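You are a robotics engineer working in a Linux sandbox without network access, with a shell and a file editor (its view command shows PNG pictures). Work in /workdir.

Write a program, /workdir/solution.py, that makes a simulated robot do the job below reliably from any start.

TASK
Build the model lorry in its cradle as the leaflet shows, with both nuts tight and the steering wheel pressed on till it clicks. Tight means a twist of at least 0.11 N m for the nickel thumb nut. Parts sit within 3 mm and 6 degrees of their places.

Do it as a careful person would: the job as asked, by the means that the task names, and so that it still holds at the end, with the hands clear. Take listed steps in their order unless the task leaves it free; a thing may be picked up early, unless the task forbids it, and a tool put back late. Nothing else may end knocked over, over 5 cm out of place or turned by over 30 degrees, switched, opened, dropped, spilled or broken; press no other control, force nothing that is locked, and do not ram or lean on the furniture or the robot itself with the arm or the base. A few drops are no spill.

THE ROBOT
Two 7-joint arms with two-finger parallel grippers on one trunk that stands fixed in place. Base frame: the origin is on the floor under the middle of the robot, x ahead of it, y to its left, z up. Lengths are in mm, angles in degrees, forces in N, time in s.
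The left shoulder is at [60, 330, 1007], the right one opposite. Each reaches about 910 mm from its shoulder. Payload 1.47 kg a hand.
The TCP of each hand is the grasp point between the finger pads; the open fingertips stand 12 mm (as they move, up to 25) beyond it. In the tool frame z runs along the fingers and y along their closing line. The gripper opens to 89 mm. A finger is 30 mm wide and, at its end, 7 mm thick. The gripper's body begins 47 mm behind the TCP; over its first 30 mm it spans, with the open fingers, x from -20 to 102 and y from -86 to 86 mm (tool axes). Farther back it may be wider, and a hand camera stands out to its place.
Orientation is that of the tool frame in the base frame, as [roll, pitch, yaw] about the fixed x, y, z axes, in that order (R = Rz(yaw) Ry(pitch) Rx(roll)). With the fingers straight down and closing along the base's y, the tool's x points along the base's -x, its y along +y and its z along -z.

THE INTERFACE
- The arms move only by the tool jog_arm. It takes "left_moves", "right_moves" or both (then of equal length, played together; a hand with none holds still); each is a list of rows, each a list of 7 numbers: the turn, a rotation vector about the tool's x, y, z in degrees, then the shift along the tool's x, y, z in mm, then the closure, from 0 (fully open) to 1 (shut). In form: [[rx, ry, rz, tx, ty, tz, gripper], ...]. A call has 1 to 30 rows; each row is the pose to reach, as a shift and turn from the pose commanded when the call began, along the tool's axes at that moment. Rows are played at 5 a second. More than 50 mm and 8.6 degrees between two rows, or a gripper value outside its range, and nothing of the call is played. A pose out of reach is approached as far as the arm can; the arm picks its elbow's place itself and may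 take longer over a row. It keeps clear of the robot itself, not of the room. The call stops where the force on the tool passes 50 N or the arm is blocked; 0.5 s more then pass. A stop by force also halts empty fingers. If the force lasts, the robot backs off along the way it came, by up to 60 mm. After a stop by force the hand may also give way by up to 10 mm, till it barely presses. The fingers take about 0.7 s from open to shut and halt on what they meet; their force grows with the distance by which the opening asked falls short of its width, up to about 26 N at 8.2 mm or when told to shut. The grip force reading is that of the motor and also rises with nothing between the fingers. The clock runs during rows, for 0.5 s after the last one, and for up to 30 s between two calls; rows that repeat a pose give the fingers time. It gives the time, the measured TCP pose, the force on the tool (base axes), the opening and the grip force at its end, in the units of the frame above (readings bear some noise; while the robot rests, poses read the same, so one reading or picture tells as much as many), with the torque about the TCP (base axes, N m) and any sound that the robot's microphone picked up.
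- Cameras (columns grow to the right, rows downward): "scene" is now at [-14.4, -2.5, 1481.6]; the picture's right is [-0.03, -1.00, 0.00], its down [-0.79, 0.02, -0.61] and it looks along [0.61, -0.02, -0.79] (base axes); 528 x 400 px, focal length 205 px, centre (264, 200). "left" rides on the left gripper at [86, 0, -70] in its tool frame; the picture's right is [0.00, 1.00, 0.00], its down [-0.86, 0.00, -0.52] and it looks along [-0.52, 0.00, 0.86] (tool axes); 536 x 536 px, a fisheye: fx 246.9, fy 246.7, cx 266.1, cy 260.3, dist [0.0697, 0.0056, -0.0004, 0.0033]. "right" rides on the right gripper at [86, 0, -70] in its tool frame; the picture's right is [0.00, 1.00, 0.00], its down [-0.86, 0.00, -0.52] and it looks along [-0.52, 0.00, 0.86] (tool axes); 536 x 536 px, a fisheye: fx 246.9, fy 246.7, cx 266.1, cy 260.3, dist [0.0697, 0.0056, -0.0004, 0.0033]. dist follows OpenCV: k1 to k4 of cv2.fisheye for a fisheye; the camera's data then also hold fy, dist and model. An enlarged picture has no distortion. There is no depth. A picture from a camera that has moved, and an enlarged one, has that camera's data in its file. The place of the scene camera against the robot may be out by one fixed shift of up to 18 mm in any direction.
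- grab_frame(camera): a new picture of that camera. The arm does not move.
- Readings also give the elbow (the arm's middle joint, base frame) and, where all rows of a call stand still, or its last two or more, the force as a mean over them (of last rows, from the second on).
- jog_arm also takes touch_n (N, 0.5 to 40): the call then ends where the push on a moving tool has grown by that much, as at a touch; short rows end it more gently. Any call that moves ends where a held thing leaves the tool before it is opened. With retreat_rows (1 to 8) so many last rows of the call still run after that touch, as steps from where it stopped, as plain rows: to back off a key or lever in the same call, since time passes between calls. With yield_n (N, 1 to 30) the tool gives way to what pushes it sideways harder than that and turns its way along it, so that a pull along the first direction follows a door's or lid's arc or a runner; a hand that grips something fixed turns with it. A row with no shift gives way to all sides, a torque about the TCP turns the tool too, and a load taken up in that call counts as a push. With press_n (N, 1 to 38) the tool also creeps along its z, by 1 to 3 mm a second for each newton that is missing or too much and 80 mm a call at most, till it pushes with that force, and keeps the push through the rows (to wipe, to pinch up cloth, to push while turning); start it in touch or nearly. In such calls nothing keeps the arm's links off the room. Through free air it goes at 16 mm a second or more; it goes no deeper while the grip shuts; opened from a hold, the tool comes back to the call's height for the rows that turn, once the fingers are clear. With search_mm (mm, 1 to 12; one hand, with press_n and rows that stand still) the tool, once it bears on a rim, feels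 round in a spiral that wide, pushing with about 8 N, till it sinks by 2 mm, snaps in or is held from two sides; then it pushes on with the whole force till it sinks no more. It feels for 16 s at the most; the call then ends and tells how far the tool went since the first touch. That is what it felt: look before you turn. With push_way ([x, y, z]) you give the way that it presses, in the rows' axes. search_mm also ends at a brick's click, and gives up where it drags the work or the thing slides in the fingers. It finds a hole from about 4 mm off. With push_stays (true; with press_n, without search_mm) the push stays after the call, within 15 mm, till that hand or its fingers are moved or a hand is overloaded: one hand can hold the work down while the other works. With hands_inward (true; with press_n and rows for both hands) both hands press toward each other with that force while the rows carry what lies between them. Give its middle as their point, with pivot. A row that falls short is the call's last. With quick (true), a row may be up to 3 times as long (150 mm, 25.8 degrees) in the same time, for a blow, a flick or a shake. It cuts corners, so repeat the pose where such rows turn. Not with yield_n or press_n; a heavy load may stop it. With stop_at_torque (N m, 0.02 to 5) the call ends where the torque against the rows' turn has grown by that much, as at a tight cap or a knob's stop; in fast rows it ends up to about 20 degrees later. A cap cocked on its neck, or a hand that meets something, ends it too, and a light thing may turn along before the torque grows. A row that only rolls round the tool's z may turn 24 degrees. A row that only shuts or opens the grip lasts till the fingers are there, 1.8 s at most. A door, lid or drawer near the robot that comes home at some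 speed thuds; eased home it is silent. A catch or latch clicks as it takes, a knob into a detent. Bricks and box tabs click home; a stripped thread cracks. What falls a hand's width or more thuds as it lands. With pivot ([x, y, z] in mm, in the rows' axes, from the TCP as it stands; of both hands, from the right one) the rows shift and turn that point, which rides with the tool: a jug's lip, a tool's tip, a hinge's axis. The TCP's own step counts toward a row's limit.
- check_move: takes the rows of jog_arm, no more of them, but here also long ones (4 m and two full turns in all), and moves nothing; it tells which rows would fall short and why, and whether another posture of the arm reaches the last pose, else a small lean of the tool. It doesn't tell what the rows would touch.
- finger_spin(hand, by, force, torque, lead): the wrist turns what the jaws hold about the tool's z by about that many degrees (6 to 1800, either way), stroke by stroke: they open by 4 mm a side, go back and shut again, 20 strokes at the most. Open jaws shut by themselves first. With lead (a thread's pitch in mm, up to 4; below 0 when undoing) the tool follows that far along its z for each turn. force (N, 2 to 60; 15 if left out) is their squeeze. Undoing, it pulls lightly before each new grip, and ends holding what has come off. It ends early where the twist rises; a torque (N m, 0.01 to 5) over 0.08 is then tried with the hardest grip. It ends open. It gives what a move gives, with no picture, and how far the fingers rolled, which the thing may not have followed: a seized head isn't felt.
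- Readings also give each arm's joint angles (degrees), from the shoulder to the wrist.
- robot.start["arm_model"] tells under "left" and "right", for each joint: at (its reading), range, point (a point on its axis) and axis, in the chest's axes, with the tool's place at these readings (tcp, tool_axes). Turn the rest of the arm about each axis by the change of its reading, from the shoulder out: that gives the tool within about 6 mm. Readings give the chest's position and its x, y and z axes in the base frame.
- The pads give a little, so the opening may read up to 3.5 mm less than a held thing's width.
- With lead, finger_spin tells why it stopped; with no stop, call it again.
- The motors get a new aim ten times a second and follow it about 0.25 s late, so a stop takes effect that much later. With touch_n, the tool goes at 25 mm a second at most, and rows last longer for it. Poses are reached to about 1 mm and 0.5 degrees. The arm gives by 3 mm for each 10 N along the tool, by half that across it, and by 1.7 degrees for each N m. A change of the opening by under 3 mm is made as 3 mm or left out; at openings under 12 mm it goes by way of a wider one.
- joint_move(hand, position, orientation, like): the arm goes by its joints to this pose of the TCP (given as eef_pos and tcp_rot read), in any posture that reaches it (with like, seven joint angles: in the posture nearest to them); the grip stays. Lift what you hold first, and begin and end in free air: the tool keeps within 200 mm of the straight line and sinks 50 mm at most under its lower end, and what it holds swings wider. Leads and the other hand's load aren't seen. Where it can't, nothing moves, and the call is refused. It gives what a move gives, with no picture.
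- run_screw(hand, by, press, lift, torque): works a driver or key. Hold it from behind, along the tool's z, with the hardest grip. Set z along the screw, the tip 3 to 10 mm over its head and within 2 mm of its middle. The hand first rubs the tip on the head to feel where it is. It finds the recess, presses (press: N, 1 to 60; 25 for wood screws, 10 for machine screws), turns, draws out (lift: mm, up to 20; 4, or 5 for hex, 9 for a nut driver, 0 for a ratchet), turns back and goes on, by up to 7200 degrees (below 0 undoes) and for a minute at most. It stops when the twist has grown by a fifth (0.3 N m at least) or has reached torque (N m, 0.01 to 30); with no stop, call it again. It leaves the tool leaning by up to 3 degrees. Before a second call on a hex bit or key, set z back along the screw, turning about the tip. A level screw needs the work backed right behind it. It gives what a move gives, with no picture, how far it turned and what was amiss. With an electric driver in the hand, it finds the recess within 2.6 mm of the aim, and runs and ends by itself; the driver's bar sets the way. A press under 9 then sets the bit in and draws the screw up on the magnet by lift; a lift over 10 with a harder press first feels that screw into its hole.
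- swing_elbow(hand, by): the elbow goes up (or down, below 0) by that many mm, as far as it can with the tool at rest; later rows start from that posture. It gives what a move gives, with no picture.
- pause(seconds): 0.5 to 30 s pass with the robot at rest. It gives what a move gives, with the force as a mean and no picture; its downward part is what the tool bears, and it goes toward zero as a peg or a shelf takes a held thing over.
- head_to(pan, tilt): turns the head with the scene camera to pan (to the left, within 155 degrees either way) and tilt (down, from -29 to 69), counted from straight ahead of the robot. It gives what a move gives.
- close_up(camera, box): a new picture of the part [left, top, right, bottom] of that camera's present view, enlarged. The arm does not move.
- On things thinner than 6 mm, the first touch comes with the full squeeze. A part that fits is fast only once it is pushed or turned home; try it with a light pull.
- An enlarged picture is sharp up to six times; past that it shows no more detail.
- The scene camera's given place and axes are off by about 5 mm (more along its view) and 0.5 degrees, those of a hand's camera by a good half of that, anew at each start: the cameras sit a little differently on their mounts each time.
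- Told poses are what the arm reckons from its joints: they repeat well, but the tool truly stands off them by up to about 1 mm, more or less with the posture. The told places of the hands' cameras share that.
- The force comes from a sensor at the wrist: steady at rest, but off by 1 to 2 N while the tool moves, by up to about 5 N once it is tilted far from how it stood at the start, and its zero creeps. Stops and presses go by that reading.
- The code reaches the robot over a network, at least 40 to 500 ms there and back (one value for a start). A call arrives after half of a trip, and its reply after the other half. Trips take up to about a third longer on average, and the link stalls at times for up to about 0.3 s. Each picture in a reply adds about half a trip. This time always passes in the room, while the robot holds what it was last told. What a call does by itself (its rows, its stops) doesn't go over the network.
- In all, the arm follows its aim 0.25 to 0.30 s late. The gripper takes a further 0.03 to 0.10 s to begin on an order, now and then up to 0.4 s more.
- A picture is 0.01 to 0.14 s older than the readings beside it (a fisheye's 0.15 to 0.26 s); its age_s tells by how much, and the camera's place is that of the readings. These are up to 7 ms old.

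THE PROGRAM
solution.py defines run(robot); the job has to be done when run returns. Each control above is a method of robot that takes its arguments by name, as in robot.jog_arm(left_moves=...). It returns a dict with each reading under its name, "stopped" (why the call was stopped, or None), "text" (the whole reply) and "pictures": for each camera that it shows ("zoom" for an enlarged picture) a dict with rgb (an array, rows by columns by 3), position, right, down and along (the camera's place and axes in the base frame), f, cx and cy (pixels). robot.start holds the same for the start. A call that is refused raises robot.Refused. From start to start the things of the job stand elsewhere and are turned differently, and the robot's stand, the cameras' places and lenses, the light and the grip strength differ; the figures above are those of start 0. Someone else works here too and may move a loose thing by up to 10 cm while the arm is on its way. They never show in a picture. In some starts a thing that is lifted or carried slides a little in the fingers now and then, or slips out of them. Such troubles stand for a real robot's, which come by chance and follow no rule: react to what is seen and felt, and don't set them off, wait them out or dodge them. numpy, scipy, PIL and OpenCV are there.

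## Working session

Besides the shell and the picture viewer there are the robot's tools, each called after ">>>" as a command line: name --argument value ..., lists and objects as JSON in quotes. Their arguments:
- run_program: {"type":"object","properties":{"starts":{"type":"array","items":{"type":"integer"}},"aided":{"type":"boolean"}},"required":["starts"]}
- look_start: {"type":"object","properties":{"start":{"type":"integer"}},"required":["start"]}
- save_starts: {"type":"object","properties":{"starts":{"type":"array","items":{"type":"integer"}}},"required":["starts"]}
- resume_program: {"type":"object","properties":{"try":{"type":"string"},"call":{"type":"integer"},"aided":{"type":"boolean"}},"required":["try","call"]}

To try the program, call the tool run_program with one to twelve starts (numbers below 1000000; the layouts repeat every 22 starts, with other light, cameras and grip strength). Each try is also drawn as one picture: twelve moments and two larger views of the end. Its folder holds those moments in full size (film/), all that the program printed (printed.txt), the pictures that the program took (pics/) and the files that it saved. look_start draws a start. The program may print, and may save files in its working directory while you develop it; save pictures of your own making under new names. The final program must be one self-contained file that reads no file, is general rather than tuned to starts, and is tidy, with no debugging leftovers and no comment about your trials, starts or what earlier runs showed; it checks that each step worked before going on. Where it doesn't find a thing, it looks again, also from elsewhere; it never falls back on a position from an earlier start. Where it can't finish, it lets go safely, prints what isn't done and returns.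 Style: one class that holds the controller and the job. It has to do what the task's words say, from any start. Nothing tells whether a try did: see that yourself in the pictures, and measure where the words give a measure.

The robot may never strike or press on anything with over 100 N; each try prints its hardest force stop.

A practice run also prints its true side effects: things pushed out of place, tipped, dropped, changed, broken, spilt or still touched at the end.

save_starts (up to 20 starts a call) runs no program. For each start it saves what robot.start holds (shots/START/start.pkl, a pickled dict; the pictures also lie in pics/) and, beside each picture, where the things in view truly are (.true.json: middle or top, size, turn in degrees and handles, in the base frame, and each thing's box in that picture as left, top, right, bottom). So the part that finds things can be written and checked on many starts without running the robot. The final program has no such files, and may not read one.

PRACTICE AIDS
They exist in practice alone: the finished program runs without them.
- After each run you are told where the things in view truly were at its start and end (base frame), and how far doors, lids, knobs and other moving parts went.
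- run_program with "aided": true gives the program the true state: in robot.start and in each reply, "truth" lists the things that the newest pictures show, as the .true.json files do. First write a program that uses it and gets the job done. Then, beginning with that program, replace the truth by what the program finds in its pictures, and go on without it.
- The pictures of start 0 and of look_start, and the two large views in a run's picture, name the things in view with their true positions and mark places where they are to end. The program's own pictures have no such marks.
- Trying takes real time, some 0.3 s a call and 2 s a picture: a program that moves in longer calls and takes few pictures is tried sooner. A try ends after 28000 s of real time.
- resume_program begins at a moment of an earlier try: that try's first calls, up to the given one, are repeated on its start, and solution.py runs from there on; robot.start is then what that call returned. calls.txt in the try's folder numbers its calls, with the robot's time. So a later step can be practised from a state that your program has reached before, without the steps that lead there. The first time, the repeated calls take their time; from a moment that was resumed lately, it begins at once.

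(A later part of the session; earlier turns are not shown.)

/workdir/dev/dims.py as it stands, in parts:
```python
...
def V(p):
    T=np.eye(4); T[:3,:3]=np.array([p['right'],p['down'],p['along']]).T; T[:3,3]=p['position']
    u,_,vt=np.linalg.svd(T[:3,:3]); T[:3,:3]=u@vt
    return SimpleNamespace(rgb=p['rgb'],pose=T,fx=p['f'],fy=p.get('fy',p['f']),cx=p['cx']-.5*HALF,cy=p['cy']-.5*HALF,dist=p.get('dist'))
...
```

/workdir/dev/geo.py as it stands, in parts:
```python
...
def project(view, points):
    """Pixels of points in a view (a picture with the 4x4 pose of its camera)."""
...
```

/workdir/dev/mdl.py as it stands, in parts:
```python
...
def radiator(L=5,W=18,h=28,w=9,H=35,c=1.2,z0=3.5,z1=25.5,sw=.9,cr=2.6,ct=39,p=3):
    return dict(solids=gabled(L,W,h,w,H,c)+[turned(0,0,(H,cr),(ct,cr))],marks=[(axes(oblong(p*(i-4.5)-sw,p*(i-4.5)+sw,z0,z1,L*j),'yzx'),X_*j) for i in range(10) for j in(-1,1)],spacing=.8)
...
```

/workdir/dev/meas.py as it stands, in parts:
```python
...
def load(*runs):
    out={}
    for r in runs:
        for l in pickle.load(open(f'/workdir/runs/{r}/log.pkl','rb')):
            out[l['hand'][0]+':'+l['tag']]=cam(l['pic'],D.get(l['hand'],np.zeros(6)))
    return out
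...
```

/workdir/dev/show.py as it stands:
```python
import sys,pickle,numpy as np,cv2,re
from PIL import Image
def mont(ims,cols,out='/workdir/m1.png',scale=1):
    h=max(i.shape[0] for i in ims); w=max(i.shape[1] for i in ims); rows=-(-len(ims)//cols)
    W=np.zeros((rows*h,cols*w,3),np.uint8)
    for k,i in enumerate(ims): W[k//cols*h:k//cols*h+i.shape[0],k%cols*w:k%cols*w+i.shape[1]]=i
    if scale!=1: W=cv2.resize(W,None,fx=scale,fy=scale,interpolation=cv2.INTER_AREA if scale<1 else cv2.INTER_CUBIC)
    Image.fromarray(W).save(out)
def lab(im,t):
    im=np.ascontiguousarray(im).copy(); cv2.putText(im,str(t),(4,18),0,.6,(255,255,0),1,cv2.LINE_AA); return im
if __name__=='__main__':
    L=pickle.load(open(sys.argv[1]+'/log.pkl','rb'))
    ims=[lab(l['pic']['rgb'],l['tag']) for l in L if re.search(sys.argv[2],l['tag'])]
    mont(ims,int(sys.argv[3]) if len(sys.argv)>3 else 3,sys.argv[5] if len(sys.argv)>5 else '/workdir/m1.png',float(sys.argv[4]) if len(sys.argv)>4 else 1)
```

View /workdir/m1.png

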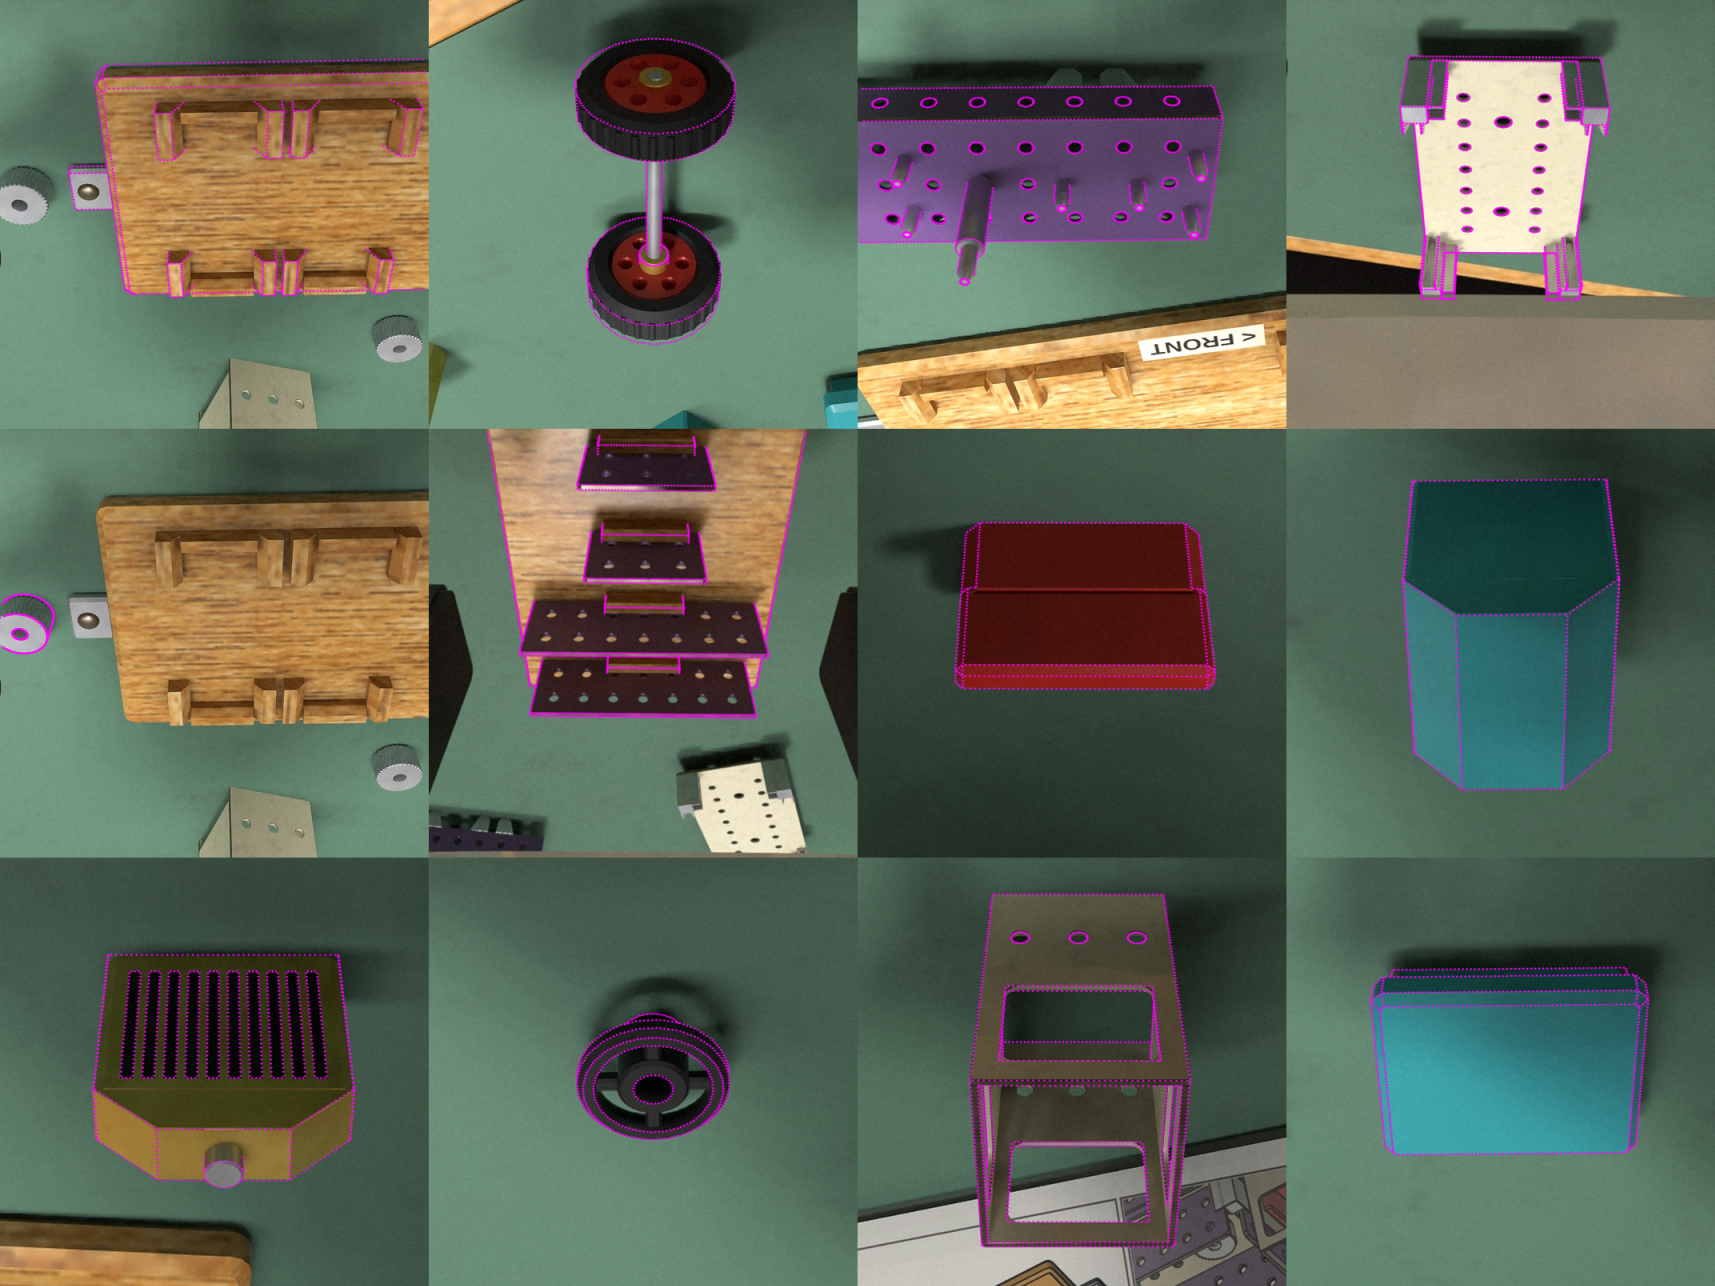

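```bash
cd /workdir
cat > /tmp/a.py <<'EOF'
import sys,pickle; sys.path.insert(0,'/workdir/dev')
from dims import *
tiles=[]
for s in (0,2,5,9,11,16):
    d=pickle.load(open(f'shots/{s}/start.pkl','rb'))
    for c in('left','right'):
        v=V(d['pictures'][c]); x,y=np.meshgrid(np.arange(1100,100,-3.),np.arange(600,-1000,-3.),indexing='ij')
        uv=project(v,np.stack([x,y,0*x+740],-1).reshape(-1,3)).reshape(*x.shape,2).astype(np.float32)
        tiles.append(lab(cv2.remap(v.rgb,uv,None,cv2.INTER_LINEAR),f'{s} {c}'))
mont(tiles,4,scale=.75)
EOF
python3 /tmp/a.py
```

```text
(no output)
```

View /workdir/m1.png

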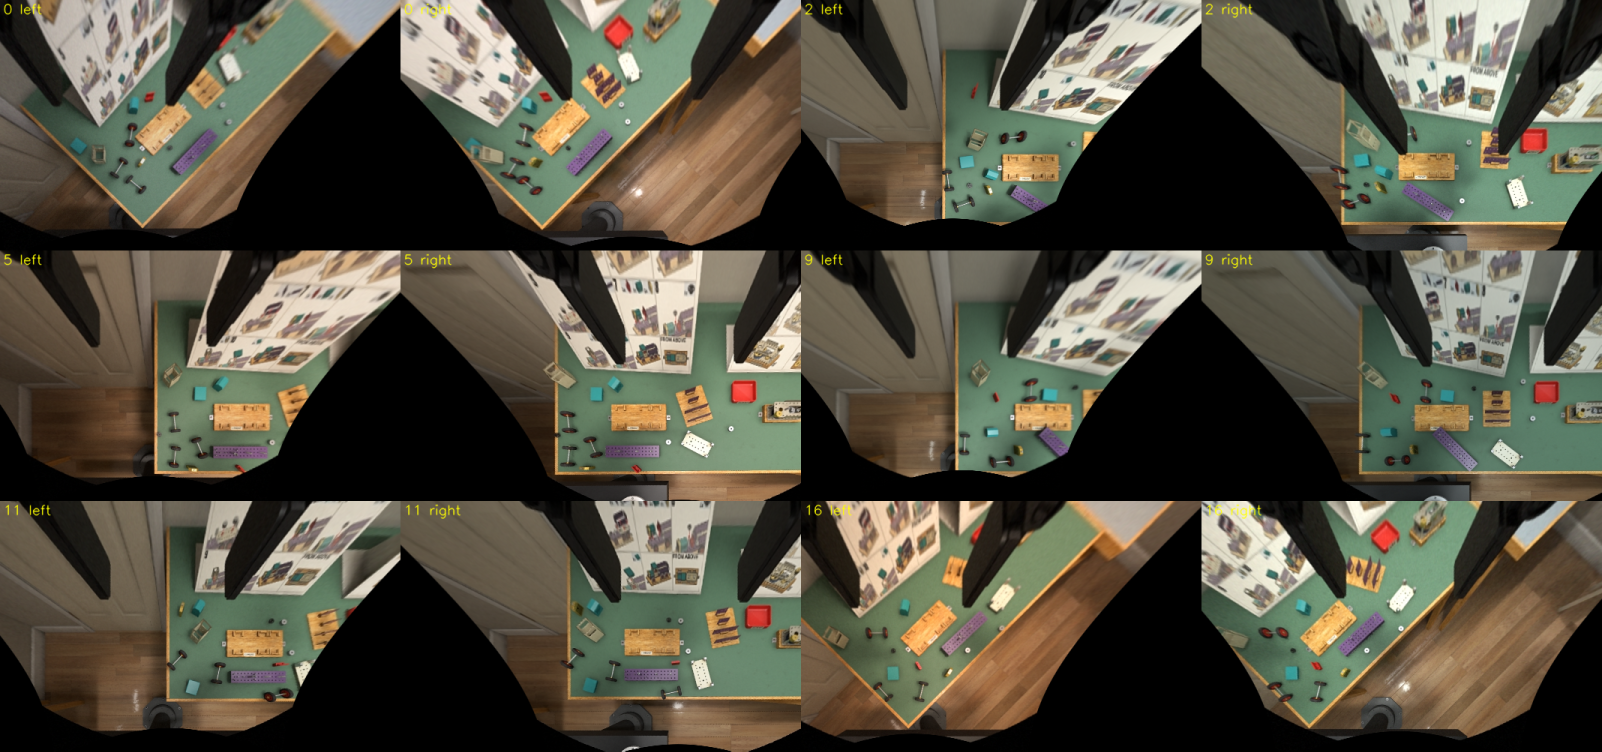

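```bash
cd /workdir; ls -la . dev runs; cat dev/geo.py
```

```text
.:
total 2952
drwxr-xr-x  7 agent agent    4096 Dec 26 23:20 .
drwxr-xr-x 22 root  root     4096 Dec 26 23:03 ..
drwxr-xr-x  3 agent agent    4096 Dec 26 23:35 dev
-rw-r--r--  1 agent agent 1392438 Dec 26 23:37 m1.png
-rw-r--r--  1 agent agent 1590271 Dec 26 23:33 m2.png
drwxr-xr-x  2 agent agent    4096 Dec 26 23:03 pics
drwxr-xr-x  7 agent agent    4096 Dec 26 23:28 runs
drwxr-xr-x 24 agent agent    4096 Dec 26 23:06 shots
-rw-r--r--  1 agent agent    2675 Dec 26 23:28 solution.py
drwxr-xr-x  3 agent agent    4096 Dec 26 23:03 start0

dev:
total 64
drwxr-xr-x 3 agent agent  4096 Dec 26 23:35 .
drwxr-xr-x 7 agent agent  4096 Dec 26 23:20 ..
drwxr-xr-x 2 agent agent  4096 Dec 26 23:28 __pycache__
-rw-r--r-- 1 agent agent  3031 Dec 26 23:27 cal0.py
-rw-r--r-- 1 agent agent  3885 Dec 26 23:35 dims.py
-rw-r--r-- 1 agent agent 13499 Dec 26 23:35 geo.py
-rw-r--r-- 1 agent agent  2878 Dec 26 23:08 lib0.py
-rw-r--r-- 1 agent agent  2877 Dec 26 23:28 lib1.py
-rw-r--r-- 1 agent agent  4580 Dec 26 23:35 mdl.py
-rw-r--r-- 1 agent agent  1296 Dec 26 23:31 meas.py
-rw-r--r-- 1 agent agent  1229 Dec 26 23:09 ortho0.py
-rw-r--r-- 1 agent agent   937 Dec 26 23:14 show.py

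runs:
total 28
drwxr-xr-x 7 agent agent 4096 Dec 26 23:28 .
drwxr-xr-x 7 agent agent 4096 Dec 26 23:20 ..
drwxr-xr-x 4 agent agent 4096 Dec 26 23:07 003_start8
drwxr-xr-x 4 agent agent 4096 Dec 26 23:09 004_start8
drwxr-xr-x 4 agent agent 4096 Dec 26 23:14 005_start8
drwxr-xr-x 4 agent agent 4096 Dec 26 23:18 006_start8
drwxr-xr-x 4 agent agent 4096 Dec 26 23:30 007_start8
import itertools
from types import SimpleNamespace

import cv2
import numpy as np
from scipy.spatial import ConvexHull
from scipy.spatial.transform import Rotation

UP = np.array([0.0, 0.0, 1.0])


# ---------------------------------------------------------------- poses and cameras

def wrap(angle, period=360.0):
    return (angle + period / 2) % period - period / 2


def pose(position=(0, 0, 0), turn=(0, 0, 0)):
    """A 4x4 pose from a position and a rotation vector in degrees."""
    T = np.eye(4)
    T[:3, :3] = Rotation.from_rotvec(turn, degrees=True).as_matrix()
    T[:3, 3] = position
    return T


def flat(x=0.0, y=0.0, z=0.0, yaw=0.0):
    return pose((x, y, z), (0, 0, yaw))


def inverse(T):
    return np.linalg.inv(T)


def moved(T, points):
    return np.asarray(points, float) @ T[:3, :3].T + T[:3, 3]


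def yaw_of(T):
    return np.degrees(np.arctan2(T[1, 0], T[0, 0]))


def turn_of(T):
    return Rotation.from_matrix(T[:3, :3]).as_rotvec(degrees=True)


def nudged(T, step):
    """T shifted by step[:3] and turned about its own origin by step[3:], in its parent's axes."""
    out = pose(turn=step[3:6]) @ T
    out[:3, 3] = T[:3, 3] + step[:3]
    return out


def project(view, points):
    """Pixels of points in a view (a picture with the 4x4 pose of its camera)."""
    x, y, z = moved(inverse(view.pose), points).T
    if view.dist is None:
        scale = 1 / np.maximum(z, 1e-3)
    else:
        radius = np.hypot(x, y) + 1e-9
        angle = np.arctan2(radius, z)
        scale = angle * np.polyval([*view.dist[::-1], 1], angle ** 2) / radius
    return np.stack([view.cx + view.fx * scale * x, view.cy + view.fy * scale * y], -1)


def on_level(view, pixels, z):
    """Where the rays through pixels of an undistorted view meet the level z."""
    u, v = np.atleast_2d(pixels).T
    rays = np.stack([(u - view.cx) / view.fx, (v - view.cy) / view.fy, np.ones_like(u)], -1) @ view.pose[:3, :3].T
    return view.pose[:3, 3] + rays * ((z - view.pose[2, 3]) / rays[:, 2])[:, None]


def seen_from(view, frame):
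    """The same view with its camera given in another frame."""
    return SimpleNamespace(**{**vars(view), "pose": inverse(frame) @ view.pose})


# ---------------------------------------------------------------- shapes

def box(x0, x1, y0, y1, z0, z1):
    return np.array(list(itertools.product((x0, x1), (y0, y1), (z0, z1))), float)


def circle(x, y, z, radius, sides=24):
    angle = np.arange(sides) * 2 * np.pi / sides
    return np.stack([x + radius * np.cos(angle), y + radius * np.sin(angle), np.full(sides, float(z))], -1)


def oblong(x0, x1, y0, y1, z, corner=0.0):
    """A level rectangle, its corners cut off by the given length."""
    if not corner:
        return np.array([(x0, y0, z), (x1, y0, z), (x1, y1, z), (x0, y1, z)], float)
    c = corner
    outline = [(x0 + c, y0), (x1 - c, y0), (x1, y0 + c), (x1, y1 - c), (x1 - c, y1), (x0 + c, y1), (x0, y1 - c), (x0, y0 + c)]
    return np.array([(x, y, z) for x, y in outline], float)


def turned(x, y, *rings):
    """A round, upright solid through rings of (height, radius)."""
    return np.vstack([circle(x, y, z, radius) for z, radius in rings])


def axes(points, order):
    """Points that were drawn in the axes `order` (for instance 'xzy'), put into x, y, z."""
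    return points[:, [order.index(name) for name in "xyz"]]


def mirrored(solids, *names):
    for name in names:
        solids = solids + [s * [-1 if axis == name else 1 for axis in "xyz"] for s in solids]
    return solids


def planes_of(solid):
    equations = ConvexHull(solid).equations
    return equations[np.unique(equations.round(4), axis=0, return_index=True)[1]]


def make_shape(solids, marks=(), holes=(), spacing=1.0):
    """Sample the edges of convex solids, and of marks and holes given as (outline, face normal)."""
    lines, first = [], 0
    for solid in solids:
        hull = ConvexHull(solid)
        for face, neighbours in enumerate(hull.neighbors):
            for corner, other in enumerate(neighbours):
                a, b = hull.equations[face, :3], hull.equations[other, :3]
                if other > face and a @ b < 0.9999:
                    lines.append((*(np.delete(hull.simplices[face], corner) + first), a, b, 0.6 * (a @ b < 0.9)))
        first += len(solid)
    for number, (outline, normal) in enumerate([*marks, *holes]):
        for i in range(len(outline)):
            j = (i + 1) % len(outline)
            inward = outline.mean(0) - (outline[i] + outline[j]) / 2
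            if number < len(marks):
                lines.append((first + i, first + j, normal, normal, 1.0))
            else:
                lines.append((first + i, first + j, normal, inward / np.linalg.norm(inward), 0.3))
        first += len(outline)
    corners = np.vstack([*solids, *(outline for outline, _ in [*marks, *holes])])
    i, j, side_a, side_b, crease = (np.array(column) for column in zip(*lines))
    length = np.linalg.norm(corners[j] - corners[i], axis=1)
    count = np.ceil(length / spacing).astype(int)
    line = np.repeat(np.arange(len(lines)), count)
    share = np.concatenate([(np.arange(n) + 0.5) / n for n in count])[:, None]
    points = corners[i[line]] * (1 - share) + corners[j[line]] * share
    planes = [planes_of(solid) for solid in solids]
    keep = np.ones(len(points), bool)
    for near, far in ((side_a, side_b), (side_b, side_a)):
        across = near[line] - far[line] * (near[line] * far[line]).sum(1, keepdims=True)
        beyond = points + 0.2 * across / (np.linalg.norm(across, axis=1, keepdims=True) + 1e-9) - 0.05 * far[line]
        for faces in planes:
            keep &= ~((beyond @ faces[:, :3].T + faces[:, 3] < 0).all(1) & (i[line] < sum(map(len, solids))))
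    line = line[keep]
    return SimpleNamespace(
        solids=solids, planes=planes, corners=np.vstack(solids), points=points[keep],
        along=(corners[j] - corners[i])[line] / length[line, None], side_a=side_a[line], side_b=side_b[line],
        crease=crease[line], span=(length / count / spacing)[line],
        DEV=(corners, i[line], j[line], share[keep]))


def hidden(points, eye, screens):
    """Which points are hidden from the eye by the screens, given as (shape, pose)."""
    out = np.zeros(len(points), bool)
    for shape, T in screens:
        local, origin = moved(inverse(T), points), moved(inverse(T), eye)
        rays = origin - local
        rays /= np.linalg.norm(rays, axis=1, keepdims=True)
        for solid, faces in zip(shape.solids, shape.planes):
            middle = solid.mean(0)
            near = np.flatnonzero(~out & (np.linalg.norm(np.cross(middle - local, rays), axis=1)
                                          < np.linalg.norm(solid - middle, axis=1).max()))
            height = local[near] @ faces[:, :3].T + faces[:, 3] + 0.05
            slope = rays[near] @ faces[:, :3].T
            reach = -height / np.where(np.abs(slope) < 1e-9, 1e-9, slope)
            enter = np.where(slope <= -1e-9, reach, 0).max(1, initial=0.3)
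            out[near] = enter < np.where(slope > -1e-9, reach, 1e9).min(1, initial=1e9)
    return out


# ---------------------------------------------------------------- fitting shapes to pictures

def visible_edges(shape, T, view, screens=(), most=900):
    """The edge samples of a shape that a view shows: points, pixels, normals (pixels per mm), weights."""
    eye = view.pose[:3, 3]
    towards = moved(inverse(T), eye) - shape.points
    front_a, front_b = (shape.side_a * towards).sum(1) > 0, (shape.side_b * towards).sum(1) > 0
    weight = np.where(front_a != front_b, 1.0, front_a * shape.crease) * shape.span
    index = np.flatnonzero(weight > 0)
    points = moved(T, shape.points[index])
    pixels = project(view, points)
    inside = ((pixels > 3) & (pixels < np.array(view.rgb.shape[1::-1]) - 4)).all(1)
    index, points, pixels = index[inside], points[inside], pixels[inside]
    keep = np.flatnonzero(~hidden(points, eye, [(shape, T), *screens]))
    keep = keep[np.linspace(0, len(keep) - 1, min(len(keep), most)).astype(int)]
    index, points, pixels = index[keep], points[keep], pixels[keep]
    across = np.cross(shape.along[index] @ T[:3, :3].T, points - eye)
    length = np.linalg.norm(across, axis=1) + 1e-9
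    across /= length[:, None]
    tangent = project(view, points + 0.01 * shape.along[index] @ T[:3, :3].T) - pixels
    tangent /= np.linalg.norm(tangent, axis=1, keepdims=True) + 1e-12
    normal = tangent[:, ::-1] * [1, -1]
    normal *= ((project(view, points + 0.01 * across) - pixels) * normal).sum(1, keepdims=True) * 100
    weight = weight[index] * length / np.linalg.norm(points - eye, axis=1)
    return SimpleNamespace(points=points, pixels=pixels, across=across, normal=normal, weight=weight, index=index)


def edge_strength(view, edges, offsets):
    """Colour contrast (0 to 1) across each edge sample at the given offsets in mm."""
    if not len(edges.points):
        return np.zeros((0, len(offsets)), np.float32)
    pitch = (offsets[1] - offsets[0]) * np.median(np.linalg.norm(edges.normal, axis=1))
    blur = max(0.8, 0.7 * pitch)
    image = cv2.GaussianBlur(view.rgb.astype(np.float32), (0, 0), blur)
    unit = edges.normal / (np.linalg.norm(edges.normal, axis=1, keepdims=True) + 1e-9)
    spots = edges.pixels[:, None] + offsets[:, None] * edges.normal[:, None]

    def sample(shift):
        maps = [(spots + (shift * unit + side * unit[:, ::-1] * [1, -1])[:, None]).astype(np.float32)
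                for side in (-2 * blur, 0, 2 * blur)]
        return sum(cv2.remap(image, m, None, cv2.INTER_LINEAR, borderMode=cv2.BORDER_REPLICATE) for m in maps) / 3

    ahead, behind = sample(blur), sample(-blur)
    step, level = ahead - behind, (ahead + behind) / 2 + 12
    brightness = level.mean(2, keepdims=True)
    shade = step.mean(2, keepdims=True) / brightness
    tint = (step - shade * level) / brightness
    contrast = shade[..., 0] ** 2 + 3 * (tint ** 2).sum(2)
    return np.sqrt(contrast)


def edge_rows(shape, T, views, screens, offsets, most=900):
    """Contrast profiles of all visible samples, their weights and how they move with the pose."""
    found = [visible_edges(shape, T, view, screens, most) for view in views]
    contrast = np.vstack([edge_strength(view, edges, offsets) for view, edges in zip(views, found)])
    across = np.vstack([edges.across for edges in found])
    lever = np.vstack([edges.points for edges in found]) - T[:3, 3]
    slopes = np.hstack([across, np.radians(np.cross(lever, across))])
    return contrast, np.concatenate([edges.weight for edges in found]), slopes, found


def saturated(contrast):
    return contrast ** 2 / (contrast ** 2 + 0.1 ** 2)


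def search(shape, T, views, reach, screens=(), pitch=0.5):
    """The best pose on a grid round T; reach gives the half range of each of the six freedoms."""
    radius = np.linalg.norm(shape.corners - shape.corners.mean(0), axis=1).max()
    unit = np.repeat([1.0, np.radians(radius)], 3)
    counts = np.round(np.asarray(reach) * unit / pitch).astype(int)
    grid = np.array(list(itertools.product(*(range(-n, n + 1) for n in counts)))) * pitch / unit
    half = int(np.linalg.norm(counts[:3]) + counts[3:].sum()) + 3
    contrast, weight, slopes, _ = edge_rows(shape, T, views, screens, np.arange(-half, half + 1) * pitch, 400)
    if len(weight) < 8:
        return T, 0.0
    gain = saturated(contrast)
    gain = (gain - 0.7 * cv2.blur(gain, (7, 1))) * weight[:, None] / weight.sum()
    rows = (np.arange(len(weight)) * gain.shape[1])[:, None]
    scores = np.concatenate([
        gain.ravel()[rows + np.clip(np.rint(slopes @ part.T / pitch).astype(int) + half, 0, 2 * half)].sum(0)
        for part in np.array_split(grid, len(grid) // 2000 + 1)])
    return nudged(T, grid[scores.argmax()]), scores.max()


def peaks_of(contrast, offsets):
    """Sub-sample places of the profiles' maxima and their worth (0 where there is no maximum)."""
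    left, middle, right = contrast[:, :-2], contrast[:, 1:-1], contrast[:, 2:]
    top = (middle > left) & (middle >= right)
    shift = np.where(top, (left - right) / np.minimum(2 * (left - 2 * middle + right), -1e-9), 0)
    return offsets[1:-1] + shift * (offsets[1] - offsets[0]), top * saturated(middle)


def nearest_peaks(places, worth, expected, width):
    merit = worth * np.exp(-0.5 * ((places - expected[:, None]) / width) ** 2)
    best = merit.argmax(1)
    rows = np.arange(len(best))
    return places[rows, best], merit[rows, best]


def refine(shape, T, views, freedom, screens=(), grain=0.12):
    """Settle T on the picture's edges; freedom is how far each of the six may be off. Gives pose and score."""
    freedom, offsets = np.asarray(freedom, float), np.arange(-16, 17) * grain
    total, score = np.zeros(6), 0.0
    for widths in ((6, 5, 4, 3), (3, 2.5, 2, 2, 2)):
        contrast, weight, slopes, _ = edge_rows(shape, T, views, screens, offsets)
        if len(weight) < 8:
            return T, 0.0
        places, worth = peaks_of(contrast, offsets)
        step = np.zeros(6)
        for width in np.repeat(widths, 2):
            target, merit = nearest_peaks(places, worth, slopes @ step, width * grain)
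            trust = weight * merit / (6 * grain) ** 2
            stiff = 1 / (freedom + 1e-6) ** 2
            step = np.linalg.solve(slopes.T * trust @ slopes + np.diag(stiff), slopes.T @ (trust * target) - stiff * total)
        T, total, score = nudged(T, step), total + step, np.average(merit, weights=weight)
    return T, score
```

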